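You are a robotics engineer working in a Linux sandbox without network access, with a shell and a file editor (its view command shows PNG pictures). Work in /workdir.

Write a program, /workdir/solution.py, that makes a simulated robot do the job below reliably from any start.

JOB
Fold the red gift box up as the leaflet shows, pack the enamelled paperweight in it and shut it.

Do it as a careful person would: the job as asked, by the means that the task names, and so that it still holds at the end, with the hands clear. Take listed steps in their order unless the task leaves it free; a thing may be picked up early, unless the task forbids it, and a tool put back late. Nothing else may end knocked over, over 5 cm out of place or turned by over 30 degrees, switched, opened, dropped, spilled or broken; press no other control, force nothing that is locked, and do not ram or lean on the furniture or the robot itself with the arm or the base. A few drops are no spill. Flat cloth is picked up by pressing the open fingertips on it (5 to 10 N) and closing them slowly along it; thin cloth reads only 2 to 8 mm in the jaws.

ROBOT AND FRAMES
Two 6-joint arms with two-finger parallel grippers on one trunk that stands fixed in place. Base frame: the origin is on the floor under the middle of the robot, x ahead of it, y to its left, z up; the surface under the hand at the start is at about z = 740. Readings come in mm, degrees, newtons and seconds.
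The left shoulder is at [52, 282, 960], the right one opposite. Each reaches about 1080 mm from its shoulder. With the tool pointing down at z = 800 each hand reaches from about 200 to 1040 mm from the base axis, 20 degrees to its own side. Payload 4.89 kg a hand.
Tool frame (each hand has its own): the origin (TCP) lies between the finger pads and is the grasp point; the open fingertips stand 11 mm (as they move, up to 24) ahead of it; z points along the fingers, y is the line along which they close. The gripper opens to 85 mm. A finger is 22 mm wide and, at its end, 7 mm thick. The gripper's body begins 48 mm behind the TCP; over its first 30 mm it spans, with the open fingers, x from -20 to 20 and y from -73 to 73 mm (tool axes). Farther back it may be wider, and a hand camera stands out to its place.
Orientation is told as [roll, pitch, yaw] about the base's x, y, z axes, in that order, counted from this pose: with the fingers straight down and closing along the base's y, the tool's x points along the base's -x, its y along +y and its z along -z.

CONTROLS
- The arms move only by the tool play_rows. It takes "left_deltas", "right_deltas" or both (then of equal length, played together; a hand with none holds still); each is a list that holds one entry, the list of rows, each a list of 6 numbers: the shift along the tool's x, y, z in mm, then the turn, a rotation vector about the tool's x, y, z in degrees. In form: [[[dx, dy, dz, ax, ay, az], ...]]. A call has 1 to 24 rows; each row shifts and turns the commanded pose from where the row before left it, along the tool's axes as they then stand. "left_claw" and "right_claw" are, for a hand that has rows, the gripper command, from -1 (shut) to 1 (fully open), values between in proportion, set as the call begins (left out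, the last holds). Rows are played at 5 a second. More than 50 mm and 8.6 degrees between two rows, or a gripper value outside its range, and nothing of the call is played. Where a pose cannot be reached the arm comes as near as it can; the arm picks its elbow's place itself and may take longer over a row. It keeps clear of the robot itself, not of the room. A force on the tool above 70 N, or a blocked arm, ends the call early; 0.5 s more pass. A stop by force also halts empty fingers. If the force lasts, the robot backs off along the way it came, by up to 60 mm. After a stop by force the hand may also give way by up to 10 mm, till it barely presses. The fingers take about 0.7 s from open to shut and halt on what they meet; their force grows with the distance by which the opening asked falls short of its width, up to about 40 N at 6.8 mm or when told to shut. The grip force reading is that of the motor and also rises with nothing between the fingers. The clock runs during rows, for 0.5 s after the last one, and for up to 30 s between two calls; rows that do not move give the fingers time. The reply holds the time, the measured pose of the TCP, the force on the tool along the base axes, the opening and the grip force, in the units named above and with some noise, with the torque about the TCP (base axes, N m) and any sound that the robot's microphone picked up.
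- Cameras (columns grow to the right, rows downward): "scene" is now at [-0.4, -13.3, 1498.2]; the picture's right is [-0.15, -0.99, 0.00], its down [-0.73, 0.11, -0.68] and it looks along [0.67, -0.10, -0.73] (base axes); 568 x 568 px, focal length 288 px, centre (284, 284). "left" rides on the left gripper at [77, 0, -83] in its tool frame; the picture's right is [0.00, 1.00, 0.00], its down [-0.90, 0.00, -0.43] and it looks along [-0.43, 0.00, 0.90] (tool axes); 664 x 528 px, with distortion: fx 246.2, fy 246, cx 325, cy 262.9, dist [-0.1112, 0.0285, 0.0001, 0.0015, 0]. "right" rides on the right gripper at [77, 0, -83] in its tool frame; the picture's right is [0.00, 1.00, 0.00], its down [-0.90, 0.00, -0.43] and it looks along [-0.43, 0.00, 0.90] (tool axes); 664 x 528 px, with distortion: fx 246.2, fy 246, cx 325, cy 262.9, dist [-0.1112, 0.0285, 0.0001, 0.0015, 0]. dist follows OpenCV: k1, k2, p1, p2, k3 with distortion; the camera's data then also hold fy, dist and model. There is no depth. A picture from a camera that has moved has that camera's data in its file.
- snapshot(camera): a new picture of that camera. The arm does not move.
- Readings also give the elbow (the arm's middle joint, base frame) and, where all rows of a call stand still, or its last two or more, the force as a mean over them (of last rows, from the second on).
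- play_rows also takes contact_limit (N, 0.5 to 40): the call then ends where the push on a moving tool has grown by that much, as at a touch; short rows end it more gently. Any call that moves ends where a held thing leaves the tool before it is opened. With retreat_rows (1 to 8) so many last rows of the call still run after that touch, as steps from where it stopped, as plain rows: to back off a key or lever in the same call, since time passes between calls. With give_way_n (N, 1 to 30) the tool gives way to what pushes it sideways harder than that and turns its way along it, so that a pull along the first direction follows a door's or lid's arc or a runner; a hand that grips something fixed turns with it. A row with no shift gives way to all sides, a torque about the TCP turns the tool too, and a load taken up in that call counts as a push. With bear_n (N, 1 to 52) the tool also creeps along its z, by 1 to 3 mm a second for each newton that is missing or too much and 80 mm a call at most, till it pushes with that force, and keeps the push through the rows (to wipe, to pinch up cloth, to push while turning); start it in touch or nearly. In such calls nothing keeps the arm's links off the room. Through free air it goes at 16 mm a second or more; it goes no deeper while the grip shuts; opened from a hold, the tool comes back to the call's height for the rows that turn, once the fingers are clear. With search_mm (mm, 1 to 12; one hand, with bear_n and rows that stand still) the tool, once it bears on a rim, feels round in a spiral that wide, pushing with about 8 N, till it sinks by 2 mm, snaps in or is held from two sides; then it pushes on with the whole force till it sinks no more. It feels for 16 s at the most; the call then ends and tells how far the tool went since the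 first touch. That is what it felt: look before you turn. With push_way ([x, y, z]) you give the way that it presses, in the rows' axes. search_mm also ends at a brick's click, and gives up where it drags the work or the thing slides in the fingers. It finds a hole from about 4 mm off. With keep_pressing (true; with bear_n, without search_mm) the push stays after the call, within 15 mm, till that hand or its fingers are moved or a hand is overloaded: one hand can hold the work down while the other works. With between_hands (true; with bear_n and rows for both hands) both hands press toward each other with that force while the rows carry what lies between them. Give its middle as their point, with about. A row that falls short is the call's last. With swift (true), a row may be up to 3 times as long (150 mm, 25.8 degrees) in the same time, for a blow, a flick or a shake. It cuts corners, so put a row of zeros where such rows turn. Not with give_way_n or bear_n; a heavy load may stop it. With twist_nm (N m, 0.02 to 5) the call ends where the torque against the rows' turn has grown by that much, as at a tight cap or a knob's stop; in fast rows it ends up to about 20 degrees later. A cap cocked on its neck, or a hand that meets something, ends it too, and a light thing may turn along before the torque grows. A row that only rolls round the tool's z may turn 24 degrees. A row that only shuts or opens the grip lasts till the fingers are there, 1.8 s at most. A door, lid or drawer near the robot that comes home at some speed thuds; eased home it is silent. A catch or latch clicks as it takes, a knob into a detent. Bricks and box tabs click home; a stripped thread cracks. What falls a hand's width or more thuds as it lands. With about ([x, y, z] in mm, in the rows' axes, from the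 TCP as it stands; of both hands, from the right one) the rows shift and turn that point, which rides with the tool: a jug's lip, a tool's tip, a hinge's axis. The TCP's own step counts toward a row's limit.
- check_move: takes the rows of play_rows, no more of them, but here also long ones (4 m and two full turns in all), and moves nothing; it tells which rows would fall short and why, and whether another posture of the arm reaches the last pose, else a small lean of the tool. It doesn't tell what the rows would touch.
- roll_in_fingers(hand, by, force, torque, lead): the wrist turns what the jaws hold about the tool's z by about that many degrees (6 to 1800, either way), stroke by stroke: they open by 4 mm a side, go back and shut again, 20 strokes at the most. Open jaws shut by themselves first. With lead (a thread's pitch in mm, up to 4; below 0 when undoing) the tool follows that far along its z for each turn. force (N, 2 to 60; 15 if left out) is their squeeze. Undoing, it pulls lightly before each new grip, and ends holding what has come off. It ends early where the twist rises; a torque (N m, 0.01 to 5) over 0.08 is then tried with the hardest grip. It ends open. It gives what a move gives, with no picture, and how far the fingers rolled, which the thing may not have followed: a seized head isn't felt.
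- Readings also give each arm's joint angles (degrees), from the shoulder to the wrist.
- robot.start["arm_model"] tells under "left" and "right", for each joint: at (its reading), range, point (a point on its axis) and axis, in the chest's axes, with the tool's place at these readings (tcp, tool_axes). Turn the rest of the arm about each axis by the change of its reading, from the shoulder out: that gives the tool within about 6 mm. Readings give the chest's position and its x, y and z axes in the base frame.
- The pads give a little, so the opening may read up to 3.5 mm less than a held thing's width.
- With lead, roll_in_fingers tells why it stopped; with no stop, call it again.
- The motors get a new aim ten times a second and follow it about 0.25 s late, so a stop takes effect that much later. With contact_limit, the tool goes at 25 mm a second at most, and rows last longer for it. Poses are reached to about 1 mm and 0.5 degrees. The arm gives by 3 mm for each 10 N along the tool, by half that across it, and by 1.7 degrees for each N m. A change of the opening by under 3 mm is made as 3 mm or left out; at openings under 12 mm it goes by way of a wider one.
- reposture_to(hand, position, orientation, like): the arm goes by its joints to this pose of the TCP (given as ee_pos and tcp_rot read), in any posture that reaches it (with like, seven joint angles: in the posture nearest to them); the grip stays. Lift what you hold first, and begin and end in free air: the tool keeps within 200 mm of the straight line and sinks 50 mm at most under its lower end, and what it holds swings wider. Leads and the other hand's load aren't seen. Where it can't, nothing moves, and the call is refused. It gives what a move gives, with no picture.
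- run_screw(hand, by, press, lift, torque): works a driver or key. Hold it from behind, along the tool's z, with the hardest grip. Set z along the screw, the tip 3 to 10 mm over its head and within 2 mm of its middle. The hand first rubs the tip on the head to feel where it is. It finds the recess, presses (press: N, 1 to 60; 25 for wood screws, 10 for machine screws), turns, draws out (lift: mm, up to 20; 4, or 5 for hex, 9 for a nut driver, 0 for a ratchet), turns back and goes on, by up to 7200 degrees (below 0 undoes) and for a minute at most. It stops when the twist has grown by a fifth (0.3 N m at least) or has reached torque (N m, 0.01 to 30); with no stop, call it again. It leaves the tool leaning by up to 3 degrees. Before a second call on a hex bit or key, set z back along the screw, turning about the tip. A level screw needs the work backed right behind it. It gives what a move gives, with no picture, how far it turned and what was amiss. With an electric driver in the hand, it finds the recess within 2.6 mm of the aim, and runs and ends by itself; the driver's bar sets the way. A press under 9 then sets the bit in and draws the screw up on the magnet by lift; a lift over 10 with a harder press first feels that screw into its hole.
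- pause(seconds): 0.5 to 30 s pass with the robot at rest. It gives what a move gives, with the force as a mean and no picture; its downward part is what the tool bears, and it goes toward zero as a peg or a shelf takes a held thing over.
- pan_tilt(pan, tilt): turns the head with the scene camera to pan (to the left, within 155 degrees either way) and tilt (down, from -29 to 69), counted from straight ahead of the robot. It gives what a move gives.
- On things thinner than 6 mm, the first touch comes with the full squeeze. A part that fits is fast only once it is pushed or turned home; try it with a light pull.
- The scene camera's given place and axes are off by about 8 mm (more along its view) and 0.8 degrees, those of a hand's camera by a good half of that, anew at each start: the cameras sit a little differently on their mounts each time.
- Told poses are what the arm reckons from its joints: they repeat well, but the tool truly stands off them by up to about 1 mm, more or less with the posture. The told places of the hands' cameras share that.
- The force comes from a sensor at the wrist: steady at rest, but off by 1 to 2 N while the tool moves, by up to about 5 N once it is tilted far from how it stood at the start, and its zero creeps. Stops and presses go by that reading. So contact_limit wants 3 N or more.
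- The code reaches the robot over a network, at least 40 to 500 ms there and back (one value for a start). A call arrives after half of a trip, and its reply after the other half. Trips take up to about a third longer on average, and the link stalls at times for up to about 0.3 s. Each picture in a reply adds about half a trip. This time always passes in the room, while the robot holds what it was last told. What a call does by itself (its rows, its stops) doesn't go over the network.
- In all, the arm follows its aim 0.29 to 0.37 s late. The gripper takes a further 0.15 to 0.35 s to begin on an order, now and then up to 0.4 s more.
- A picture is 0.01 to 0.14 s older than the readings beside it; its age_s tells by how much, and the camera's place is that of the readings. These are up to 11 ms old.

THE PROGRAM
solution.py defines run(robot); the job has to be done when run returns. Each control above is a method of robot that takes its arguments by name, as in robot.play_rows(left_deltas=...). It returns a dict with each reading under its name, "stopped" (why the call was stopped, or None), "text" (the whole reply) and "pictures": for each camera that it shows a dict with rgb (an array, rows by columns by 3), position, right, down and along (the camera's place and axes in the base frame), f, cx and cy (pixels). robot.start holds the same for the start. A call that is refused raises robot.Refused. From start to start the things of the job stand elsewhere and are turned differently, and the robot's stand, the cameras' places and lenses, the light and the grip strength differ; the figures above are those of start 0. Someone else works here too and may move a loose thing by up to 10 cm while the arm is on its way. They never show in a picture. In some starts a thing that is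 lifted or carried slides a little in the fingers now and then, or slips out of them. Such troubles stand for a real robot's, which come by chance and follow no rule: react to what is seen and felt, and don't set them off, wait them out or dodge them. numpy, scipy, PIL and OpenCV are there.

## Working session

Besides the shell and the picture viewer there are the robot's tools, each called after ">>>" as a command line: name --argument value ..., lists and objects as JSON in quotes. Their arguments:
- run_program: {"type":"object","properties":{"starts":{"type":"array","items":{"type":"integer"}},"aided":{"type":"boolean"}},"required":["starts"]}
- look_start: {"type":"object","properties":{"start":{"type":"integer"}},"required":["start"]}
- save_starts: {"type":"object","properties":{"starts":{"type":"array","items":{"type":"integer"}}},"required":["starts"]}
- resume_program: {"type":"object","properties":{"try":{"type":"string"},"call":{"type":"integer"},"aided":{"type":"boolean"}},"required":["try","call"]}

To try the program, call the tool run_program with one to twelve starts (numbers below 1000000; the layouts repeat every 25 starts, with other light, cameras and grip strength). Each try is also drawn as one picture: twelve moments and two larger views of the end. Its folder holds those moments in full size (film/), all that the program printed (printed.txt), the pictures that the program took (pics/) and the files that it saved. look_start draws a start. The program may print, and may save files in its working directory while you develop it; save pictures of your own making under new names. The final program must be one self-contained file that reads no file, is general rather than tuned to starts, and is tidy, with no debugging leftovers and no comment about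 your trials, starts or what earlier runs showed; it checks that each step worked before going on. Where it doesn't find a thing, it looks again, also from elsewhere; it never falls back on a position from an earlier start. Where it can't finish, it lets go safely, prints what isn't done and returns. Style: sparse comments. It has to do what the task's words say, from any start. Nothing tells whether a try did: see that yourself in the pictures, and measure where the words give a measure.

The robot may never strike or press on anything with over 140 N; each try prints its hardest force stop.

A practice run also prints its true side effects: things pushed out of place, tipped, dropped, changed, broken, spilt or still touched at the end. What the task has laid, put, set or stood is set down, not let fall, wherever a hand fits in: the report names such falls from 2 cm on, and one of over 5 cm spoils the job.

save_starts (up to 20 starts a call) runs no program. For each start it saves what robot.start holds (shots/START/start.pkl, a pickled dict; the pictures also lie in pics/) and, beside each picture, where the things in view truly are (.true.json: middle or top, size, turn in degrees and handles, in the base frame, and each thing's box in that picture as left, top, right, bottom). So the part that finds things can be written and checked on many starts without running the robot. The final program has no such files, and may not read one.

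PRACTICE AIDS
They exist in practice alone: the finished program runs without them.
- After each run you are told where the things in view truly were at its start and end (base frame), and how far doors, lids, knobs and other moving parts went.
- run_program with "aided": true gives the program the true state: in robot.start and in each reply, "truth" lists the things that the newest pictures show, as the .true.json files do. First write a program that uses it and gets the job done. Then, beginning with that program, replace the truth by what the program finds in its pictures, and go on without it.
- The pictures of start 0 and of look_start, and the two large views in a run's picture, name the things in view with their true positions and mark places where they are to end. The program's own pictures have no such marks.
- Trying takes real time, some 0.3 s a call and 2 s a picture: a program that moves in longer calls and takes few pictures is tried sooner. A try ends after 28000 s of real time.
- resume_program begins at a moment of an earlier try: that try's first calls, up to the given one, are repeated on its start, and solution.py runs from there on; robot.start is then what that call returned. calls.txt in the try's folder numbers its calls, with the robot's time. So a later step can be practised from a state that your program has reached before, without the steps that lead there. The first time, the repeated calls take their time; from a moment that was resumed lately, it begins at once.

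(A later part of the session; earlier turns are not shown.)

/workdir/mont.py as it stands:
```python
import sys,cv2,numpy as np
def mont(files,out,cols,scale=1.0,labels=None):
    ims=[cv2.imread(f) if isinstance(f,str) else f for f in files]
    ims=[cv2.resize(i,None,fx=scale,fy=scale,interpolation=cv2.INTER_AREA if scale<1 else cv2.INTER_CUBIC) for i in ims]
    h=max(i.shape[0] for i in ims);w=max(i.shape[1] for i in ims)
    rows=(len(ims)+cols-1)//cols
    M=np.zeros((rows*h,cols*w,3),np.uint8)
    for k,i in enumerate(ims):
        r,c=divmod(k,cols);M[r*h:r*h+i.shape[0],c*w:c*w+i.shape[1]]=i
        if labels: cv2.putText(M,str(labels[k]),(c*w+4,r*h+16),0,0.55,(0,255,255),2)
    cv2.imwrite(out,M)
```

>>> run_program --starts '[17]' --aided true

```text
start 17: the program ran to its end; ended at 15 s after 17 calls; force stops 0; side effects: none; picture: runs/003_start17/film.png
truly, at the start (base frame, mm): red gift box middle [361.0, 124.0, 741.0], turned -38.0 degrees; enamelled paperweight middle [399.0, -149.0, 751.0], turned 18.0 degrees; red gift box inside top [362.0, 125.0, 743.0], turned -38.0 degrees; red gift box lid flap middle [497.0, 296.0, 741.0], turned to 0.0 degrees (shut 90.0, open 0.0); box leaflet middle [703.0, 72.0, 873.0], turned -75.0 degrees; red gift box right front ear middle [399.0, -9.0, 741.0], turned to -0.0 degrees (shut 90.0, open 0.0); red gift box lid middle [455.0, 243.0, 741.0], turned to -0.0 degrees (shut 90.0, open 0.0); red gift box right side middle [449.0, 54.0, 741.0], turned to 0.0 degrees (shut 90.0, open 0.0); red gift box left lid wing middle [376.0, 308.0, 741.0], turned to 0.0 degrees (shut 90.0, open 0.0); red gift box right lid wing middle [536.0, 181.0, 741.0], turned to 0.0 degrees (shut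 90.0, open 0.0); red gift box right back ear middle [497.0, 115.0, 741.0], turned to 0.0 degrees (shut 90.0, open 0.0); red gift box back wall middle [409.0, 185.0, 741.0], turned to -0.0 degrees (shut 90.0, open 0.0); red gift box left back ear middle [320.0, 255.0, 741.0], turned to 0.0 degrees (shut 90.0, open 0.0); red gift box front wall middle [312.0, 63.0, 741.0], turned to -0.0 degrees (shut 90.0, open 0.0); red gift box wall top middle [297.0, 43.0, 741.0], turned to -0.0 degrees (shut 90.0, open 0.0); red gift box inner wall middle [281.0, 24.0, 741.0], turned to -0.0 degrees (shut 90.0, open 0.0)
truly, at the end (base frame, mm): red gift box middle [361.0, 124.0, 741.0], turned -38.0 degrees; enamelled paperweight middle [399.0, -149.0, 751.0], turned 18.0 degrees; red gift box inside top [362.0, 125.0, 743.0], turned -38.0 degrees; box leaflet middle [703.0, 72.0, 873.0], turned -75.0 degrees; red gift box right back ear middle [497.0, 115.0, 741.0], turned to 0.0 degrees (shut 90.0, open 0.0); red gift box right side middle [449.0, 54.0, 741.0], turned to 0.0 degrees (shut 90.0, open 0.0); red gift box right lid wing middle [536.0, 181.0, 741.0], turned to 0.0 degrees (shut 90.0, open 0.0); red gift box right front ear middle [399.0, -9.0, 741.0], turned to -0.0 degrees (shut 90.0, open 0.0); red gift box back wall middle [409.0, 185.0, 741.0], turned to -0.0 degrees (shut 90.0, open 0.0); red gift box lid middle [455.0, 243.0, 741.0], turned to -0.0 degrees (shut 90.0, open 0.0); red gift box lid flap middle [497.0, 296.0, 741.0], turned to 0.0 degrees (shut 90.0, open 0.0); red gift box front wall middle [312.0, 63.0, 741.0], turned to -0.0 degrees (shut 90.0, open 0.0); red gift box wall top middle [297.0, 43.0, 741.0], turned to -0.0 degrees (shut 90.0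, open 0.0); red gift box inner wall middle [281.0, 24.0, 741.0], turned to -0.0 degrees (shut 90.0, open 0.0)
truly, parts that move: red gift box lid flap turns from 90 (shut) to 0 (open) degrees: 0 at the start, 0 to 0 on the way, 0 at the end; red gift box right front ear turns from 90 (shut) to 0 (open) degrees: -0 at the start, -0 to -0 on the way, -0 at the end; red gift box lid turns from 90 (shut) to 0 (open) degrees: -0 at the start, -0 to -0 on the way, -0 at the end; red gift box right side turns from 90 (shut) to 0 (open) degrees: 0 at the start, 0 to 0 on the way, 0 at the end; red gift box left lid wing turns from 90 (shut) to 0 (open) degrees: 0 at the start, 0 to 0 on the way, 0 at the end; red gift box right lid wing turns from 90 (shut) to 0 (open) degrees: 0 at the start, 0 to 0 on the way, 0 at the end; red gift box right back ear turns from 90 (shut) to 0 (open) degrees: 0 at the start, 0 to 0 on the way, 0 at the end; red gift box back wall turns from 90 (shut) to 0 (open) degrees: -0 at the start, -0 to -0 on the way, -0 at the end
/workdir/runs/003_start17 ['.link', 'solution.py', 'printed.txt', 'pics'] True
clock: 2.5
left_ee_pos: [399.0, 129.4, 1000.5]
left_tcp_rot: [0.0, -0.1, 0.1]
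left_force: [-0.3, 0.2, 0.2]
left_ft_torque: [-0.03, -0.03, 0.0]
left_width: 0.0
left_gripper_force: 17.1
left_joint angles: [23.1, -5.4, 0.0, 116.5, 111.2, 90.0, 23.2]
left_elbow: [20.0, 429.0, 1383.1]
right_ee_pos: [543.7, -135.3, 1054.1]
right_tcp_rot: [0.0, 0.0, 0.0]
right_force: [-0.6, 0.0, 0.0]
right_ft_torque: [0.01, -0.09, 0.0]
right_width: 85.1
right_gripper_force: 0.1
right_joint angles: [16.7, 8.4, 0.0, 94.0, 102.4, 90.0, 16.7]
right_elbow: [117.8, -395.0, 1380.1]
left joints allow a turn about the tool's z of: [190.0, -150.0]
chest position: [0.0, 0.1, 960.0]
chest axes: [[1.0, 0.0, 0.0001], [0.0, 1.0, 0.0], [-0.0001, 0.0, 1.0]]
head pan, tilt: [4.2, 53.5]
dict_keys(['stopped', 'text', 'clock', 'left_ee_pos', 'left_tcp_rot', 'left_force', 'left_ft_torque', 'left_width', 'left_gripper_force', 'left_joint angles', 'left_elbow', 'right_ee_pos', 'right_tcp_rot', 'right_force', 'right_ft_torque', 'right_width', 'right_gripper_force', 'right_joint angles', 'right_elbow', "left joints allow a turn about the tool's z of", 'chest position', 'chest axes', 'head pan, tilt', 'truth', 'pictures']) dict_keys([])
clock: 4.1
left_ee_pos: [401.0, 130.6, 899.9]
left_tcp_rot: [-0.1, 20.0, 0.0]
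left_force: [0.9, -0.3, 0.8]
left_ft_torque: [0.05, 0.1, 0.0]
left_width: 0.0
left_gripper_force: 17.4
left_joint angles: [19.2, 10.1, 0.0, 113.7, 104.9, 83.5, 18.1]
left_elbow: [128.3, 389.0, 1378.0]
right_ee_pos: [544.1, -135.5, 1054.1]
right_tcp_rot: [0.0, 0.0, 0.0]
right_force: [-0.7, -0.3, -0.1]
right_ft_torque: [0.05, -0.1, 0.0]
right_width: 85.1
right_gripper_force: 0.0
right_joint angles: [16.6, 8.4, 0.0, 94.0, 102.4, 90.0, 16.7]
right_elbow: [117.8, -395.0, 1380.1]
left joints allow a turn about the tool's z of: [190.0, -150.0]
chest position: [0.2, -0.0, 960.0]
chest axes: [[1.0, -0.0001, -0.0001], [0.0001, 1.0, 0.0001], [0.0001, -0.0001, 1.0]]
head pan, tilt: [4.2, 53.5]
[618.5, 190.2, 924.6] [-1.6, 0.1, -0.2]
[644.6, 89.6, 924.9] [-1.3, 0.5, -0.4]
[672.3, -10.1, 925.3] [-1.4, 0.5, -1.1]
taken
```

```bash
cd /workdir; ls runs/003_start17 runs/003_start17/*/; cat runs/003_start17/calls.txt; python3 -c "
from mont import *
import glob
f=sorted(glob.glob('runs/003_start17/pics/*left.png'));print(f)
mont(f[-4:],'tmp/a.png',2,1.5)
mont(f[-8:-4],'tmp/b.png',2,1.5)"
```

```text
runs/003_start17:
calls.txt
film
film.png
pics
printed.txt
solution.py

runs/003_start17/film/:
00_0s.png
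01_0s.png
02_6s.png
03_6s.png
04_6s.png
05_11s.png
06_11s.png
07_15s.png
08_15s.png
09_15s.png
10_15s.png
11_15s.png

runs/003_start17/pics/:
000_left.json
000_left.png
000_right.json
000_right.png
000_scene.json
000_scene.png
002_left.json
002_left.png
004_left.json
004_left.png
007_left.json
007_left.png
009_left.json
009_left.png
011_left.json
011_left.png
014_left.json
014_left.png
016_left.json
016_left.png
018_left.json
018_left.png
019_scene.json
019_scene.png
1 2.5 s play_rows
2 2.6 s snapshot
3 4.1 s play_rows
4 4.2 s snapshot
5 5.6 s play_rows
6 5.7 s snapshot
7 7.2 s play_rows
8 7.4 s snapshot
9 9.5 s play_rows
10 9.6 s snapshot
11 11.2 s play_rows
12 11.3 s snapshot
13 12.9 s play_rows
14 13.0 s snapshot
15 14.5 s play_rows
16 14.7 s snapshot
17 14.8 s snapshot
['runs/003_start17/pics/000_left.png', 'runs/003_start17/pics/002_left.png', 'runs/003_start17/pics/004_left.png', 'runs/003_start17/pics/007_left.png', 'runs/003_start17/pics/009_left.png', 'runs/003_start17/pics/011_left.png', 'runs/003_start17/pics/014_left.png', 'runs/003_start17/pics/016_left.png', 'runs/003_start17/pics/018_left.png']
```

View /workdir/tmp/a.png

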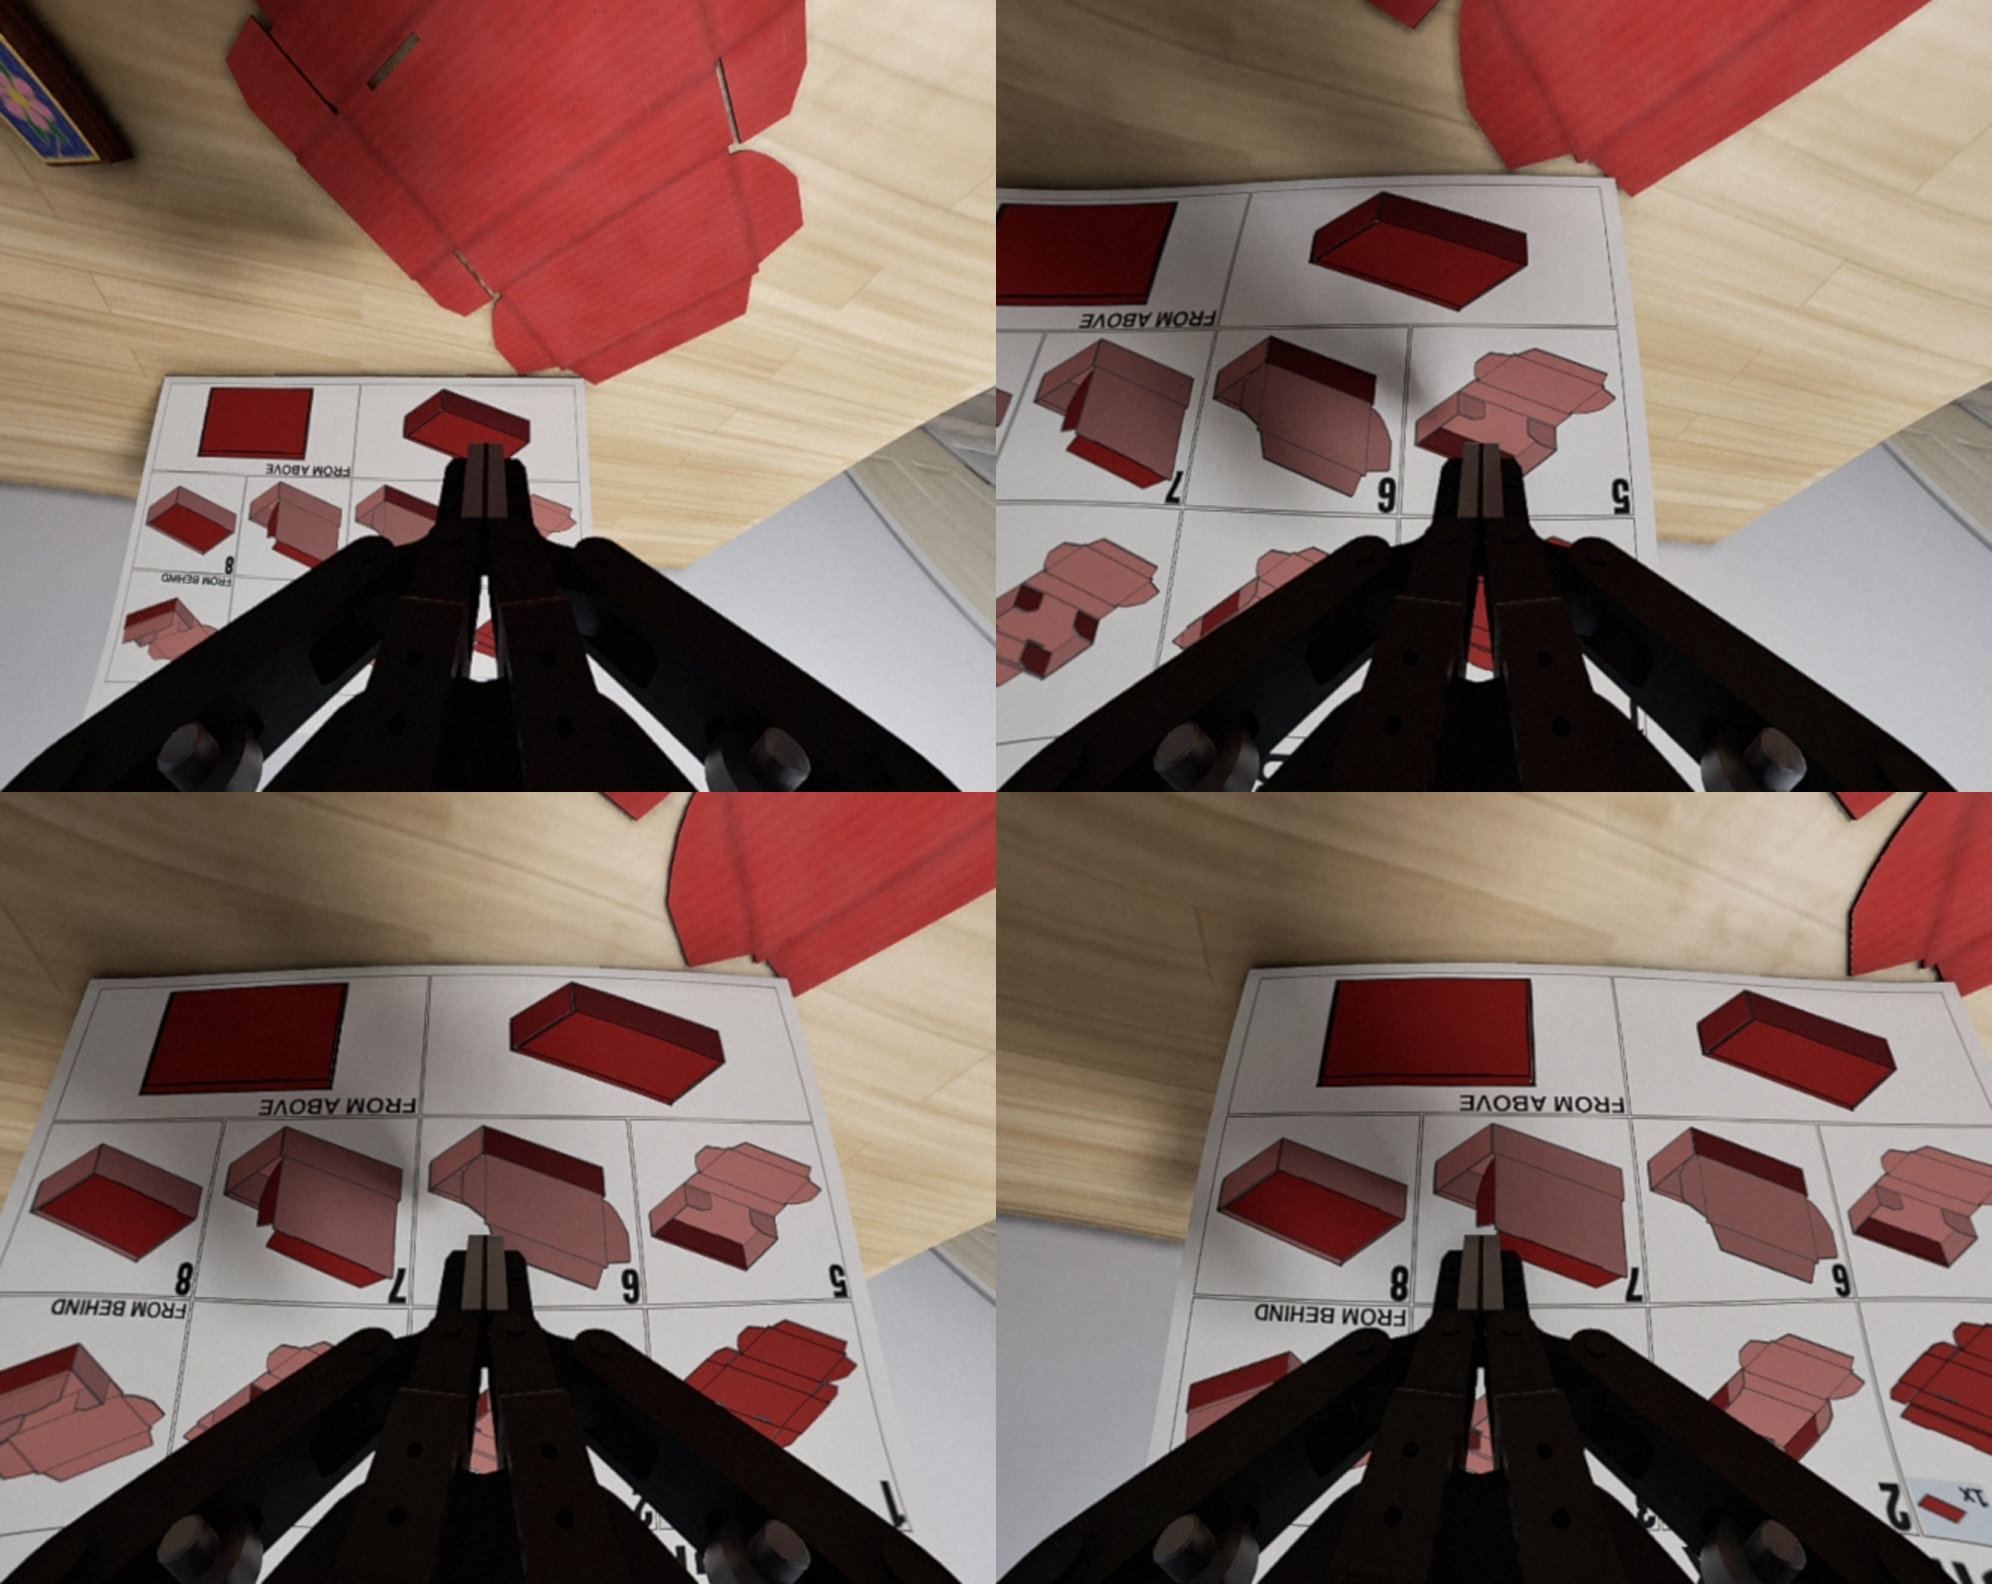

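View /workdir/tmp/b.png

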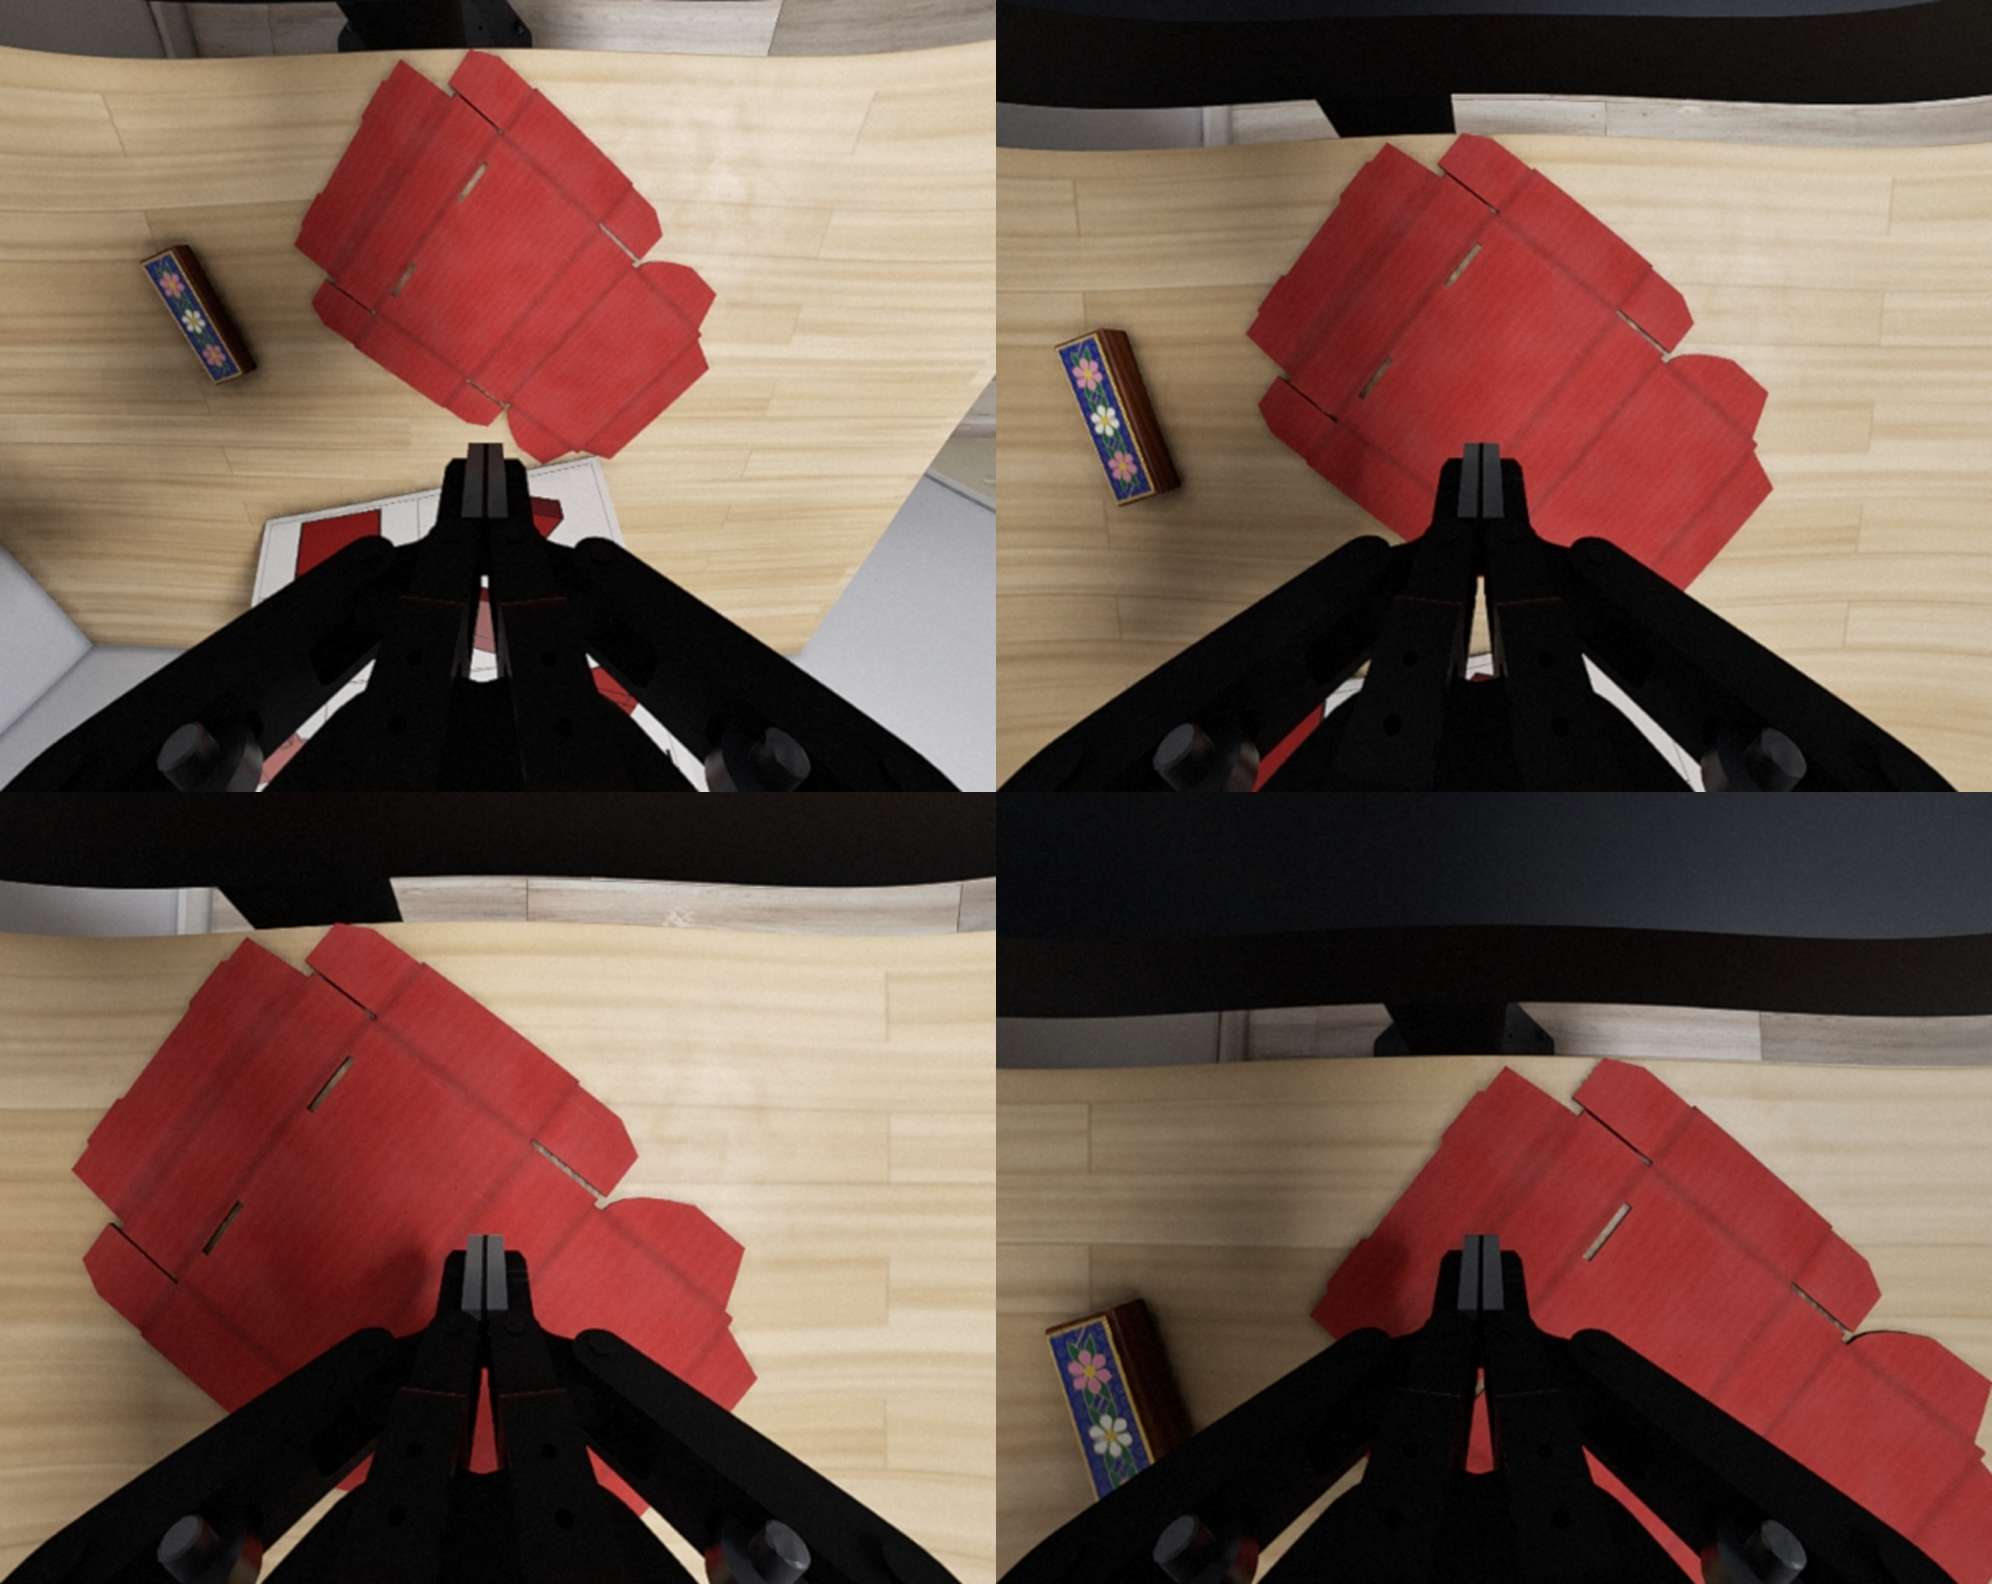

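```bash
cd /workdir; python3 -c "import mujoco" ; pip list 2>/dev/null | head -40; cat > util.py <<'E'
import json,cv2,numpy as np
def load(f):
    c=json.load(open(f.replace('.png','.json')));c={k:(np.array(v) if isinstance(v,list) else v) for k,v in c.items()}
    c['rgb']=cv2.imread(f)[...,::-1].copy();return c
def proj(c,P):
    d=P-c['position'];z=d@c['along'];x=d@c['right']/z;y=d@c['down']/z
    if 'dist' in c:
        k1,k2,p1,p2,k3=c['dist'];r=x*x+y*y;g=1+k1*r+k2*r*r+k3*r**3
        x,y=x*g+2*p1*x*y+p2*(r+2*x*x),y*g+p1*(r+2*y*y)+2*p2*x*y
    return np.stack([c['f']*x+c['cx'],c.get('fy',c['f'])*y+c['cy']],-1)
def rect(c,o,yaw,z,xr,yr,s):
    X,Y=np.meshgrid(np.arange(xr[0],xr[1],1/s),np.arange(yr[1],yr[0],-1/s));a=np.radians(yaw)
    P=np.stack([o[0]+X*np.cos(a)-Y*np.sin(a),o[1]+X*np.sin(a)+Y*np.cos(a),X*0+z],-1)
    uv=proj(c,P).astype(np.float32)
    return cv2.remap(c['rgb'],uv[...,0],uv[...,1],cv2.INTER_CUBIC)
E
python3 - <<'E'
from util import *
c=load('runs/003_start17/pics/004_left.png')
c2=load('runs/003_start17/pics/007_left.png')
ims=[]
for cc in (c,c2):
    i=rect(cc,(361,124),-38.4,743,(-150,150),(-170,260),3)[...,::-1].copy()
    for x in range(-150,150,50): cv2.line(i,((x+150)*3,0),((x+150)*3,1400),(255,255,0),1);cv2.putText(i,str(x),((x+150)*3,15),0,.5,(0,0,0),1)
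    for y in range(-150,260,50): cv2.line(i,(0,(260-y)*3),(1400,(260-y)*3),(255,255,0),1);cv2.putText(i,str(y),(0,(260-y)*3),0,.5,(0,0,0),1)
    ims.append(i)
cv2.imwrite('tmp/a.png',np.hstack(ims))
E
```

```text
(no output)
```

View /workdir/tmp/a.png

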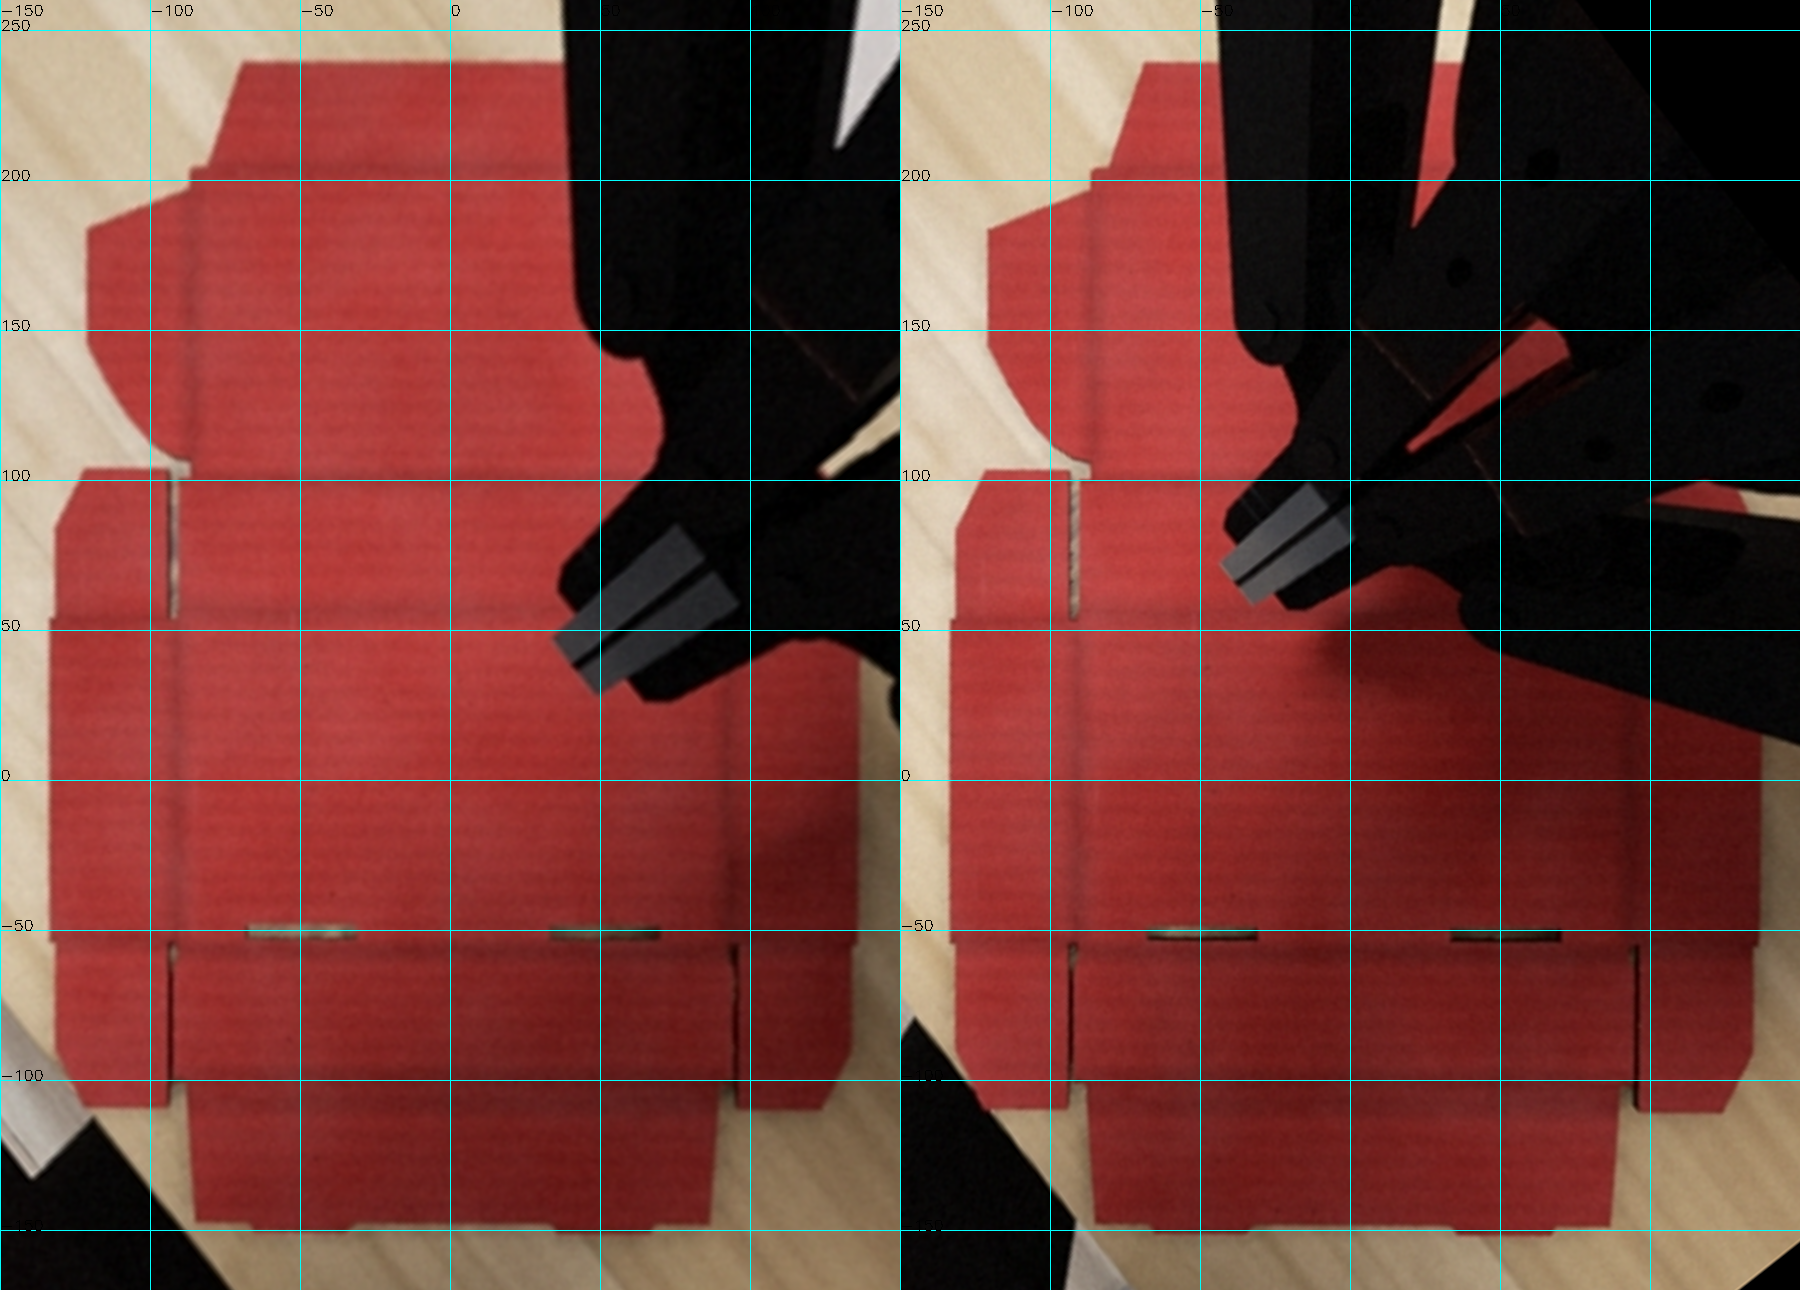

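View /workdir/runs/003_start17/film.png

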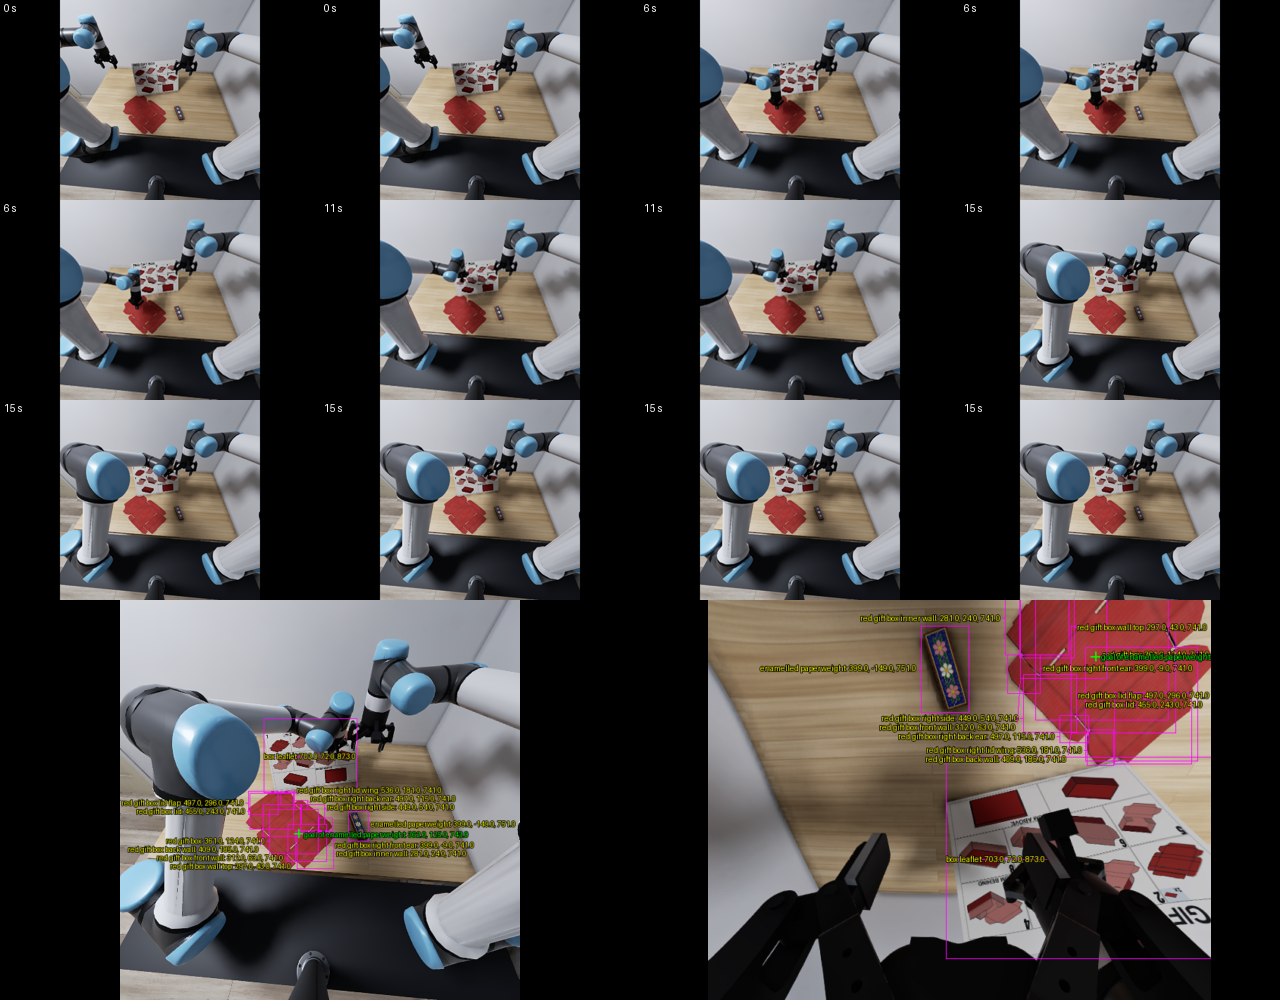

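```bash
cd /workdir; cat > lib0.py <<'E'
import numpy as np, cv2, pickle, os
from scipy.spatial.transform import Rotation as Rot, Slerp
np.set_printoptions(precision=1,suppress=True,linewidth=200)
R0=np.diag([-1.,1.,-1.])
def rpy(r): return Rot.from_euler('xyz',r,degrees=True).as_matrix()@R0
def to_rpy(R): return Rot.from_matrix(R@R0).as_euler('xyz',degrees=True)
def rot(ax,a): return Rot.from_euler(ax,a,degrees=True).as_matrix()
def cs(a): return np.cos(np.radians(a)),np.sin(np.radians(a))
TIP=24.
class B:
    def __init__(s,robot):
        s.r=robot; s.last=robot.start
        s.cmd={h:s.pose(h) for h in('left','right')}
        s.T={}; s.upd()
    def upd(s):
        t=s.last.get('truth')
        if t:
            t=t['things'] if isinstance(t,dict) else t
            s.T={x['name'].replace('red gift box ',''):x for x in t}
    def frame(s):
        b=s.T['red gift box']; s.o=np.array([b['centre'][0],b['centre'][1],740.]); s.yaw=b['yaw']; s.Rb=rot('z',s.yaw)
    def ang(s):
        b=s.T.get('red gift box',{})
        return ' '.join(f"{''.join(w[0] for w in n.split()) if ' ' in n else n}={t['now']:.0f}" for n,t in s.T.items() if 'now' in t and abs(t['now'])>0.5)+f" | {b.get('centre')} {b.get('yaw')} t{b.get('tilt')}"
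    def pose(s,h): return np.array(s.last[h+'_ee_pos'],float),rpy(s.last[h+'_tcp_rot'])
    def W(s,p,R):
        Q=s.Rb@R
        return s.o+s.Rb@np.array(p,float)-TIP*Q[:,2],Q
    def tip(s,h):
        p,R=s.pose(h); return s.Rb.T@(p+TIP*R[:,2]-s.o)
    def F(s,h): return s.Rb.T@np.array(s.last[h+'_force'])
    def log(s,tag,*hs):
        print(tag,*[f'{h[0]} tip{s.tip(h)} F{s.F(h)} w{s.last[h+"_width"]}' for h in hs],s.ang(),s.last['stopped'] or '',[l for l in s.last['text'].split('\n') if 'sound' in l or 'short' in l or 'heard' in l] or '')
    def rows(s,h,wps,step=45,ang=8):
        p,R=s.cmd[h]; out=[]
        for q,Q in wps:
            q=np.array(q,float)
            rv=Rot.from_matrix(R.T@Q).as_rotvec(degrees=True)
            n=max(1,int(np.ceil(max(np.linalg.norm(q-p)/step,np.linalg.norm(rv)/ang))))
            dR=Rot.from_rotvec(rv/n,degrees=True).as_matrix(); d=(q-p)/n
            for i in range(n):
                out.append(list(map(float,np.r_[R.T@d,rv/n]))); R=R@dR
            p=q
        return out,(p,R)
    def move(s,h,wps,step=45,ang=8,claw=None,wait=0,**kw):
        rows,end=s.rows(h,wps,step,ang); rows+=[[0.]*6]*wait
        for i in range(0,len(rows),24):
            a={h+'_deltas':[rows[i:i+24]]}
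            if claw is not None: a[h+'_claw']=claw
            s.last=s.r.play_rows(**a,**kw); s.upd()
            if s.last['stopped']: end=s.pose(h); break
        s.cmd[h]=end
        if 'bear_n' in kw or 'give_way_n' in kw: s.cmd[h]=s.pose(h)
        return s.last
    def go(s,h,*wps,**kw): return s.move(h,[s.W(p,R) for p,R in wps],**kw)
    def snap(s,c):
        r=s.r.snapshot(camera=c)
        if r.get('truth'):
            t=r['truth'];t=t['things'] if isinstance(t,dict) else t
            s.T={x['name'].replace('red gift box ',''):x for x in t}
        return r
    def pause(s,t): s.last=s.r.pause(seconds=t); s.upd()
E
cat > exp.py <<'E'
def run(robot):
    b=B(robot); b.frame(); print(b.o,b.yaw)
    # box frame: x to the robot's right
    RL=rot('y',-25)@rot('z',0)@R0      # camera on the box -x side, leaning to -x
    RR=rot('z',180)@R0                 # camera on the box +x side
    print(to_rpy(b.Rb@RL),to_rpy(b.Rb@RR))
    b.go('left',((-30,0,100),RL),claw=-1)
    b.go('right',((152,0,100),RR),claw=-1,wait=2); b.log('above','left','right')
    b.go('left',((-30,0,20),RL))
    b.go('left',((-30,0,-5),RL),contact_limit=4,step=3); b.log('touch','left'); print(b.last['text'][:200])
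    b.move('left',[b.cmd['left']],wait=4,bear_n=20,keep_pressing=True,push_way=list(map(float,(b.Rb@RL).T@[0,0,-1]))); b.log('press','left')
    b.go('right',((152,0,12),RR))
    b.go('right',((152,0,-5),RR),contact_limit=3,step=2); b.log('touch','right')
    b.pause(.5); b.log('touch','right')
    z=b.tip('right')[2]-b.F('right')[2]*0
    b.go('right',((152,0,z+2),RR),wait=2); b.log('up','right')
    for dz in (1.5,1,.5):
        b.go('right',((152,0,z+dz),RR),wait=2); b.log('up','right')
    b.snap('right')
    z+=1
    for x in (149,148,147,146,145,144.5):
        b.go('right',((x,0,z),RR),wait=2); b.log(f'x{x}','right')
    for a in (4,8,12,16,20,30,40):
        c,s=cs(a)
        b.go('right',((144.5-43*(1-c)+1.5*s,0,z+43*s),RR),wait=2); b.log(f'a{a}','right')
    b.snap('right');b.snap('left'); b.snap('scene'); b.log('end','left','right')
E
cat lib0.py exp.py > solution.py
```

```text
(no output)
```

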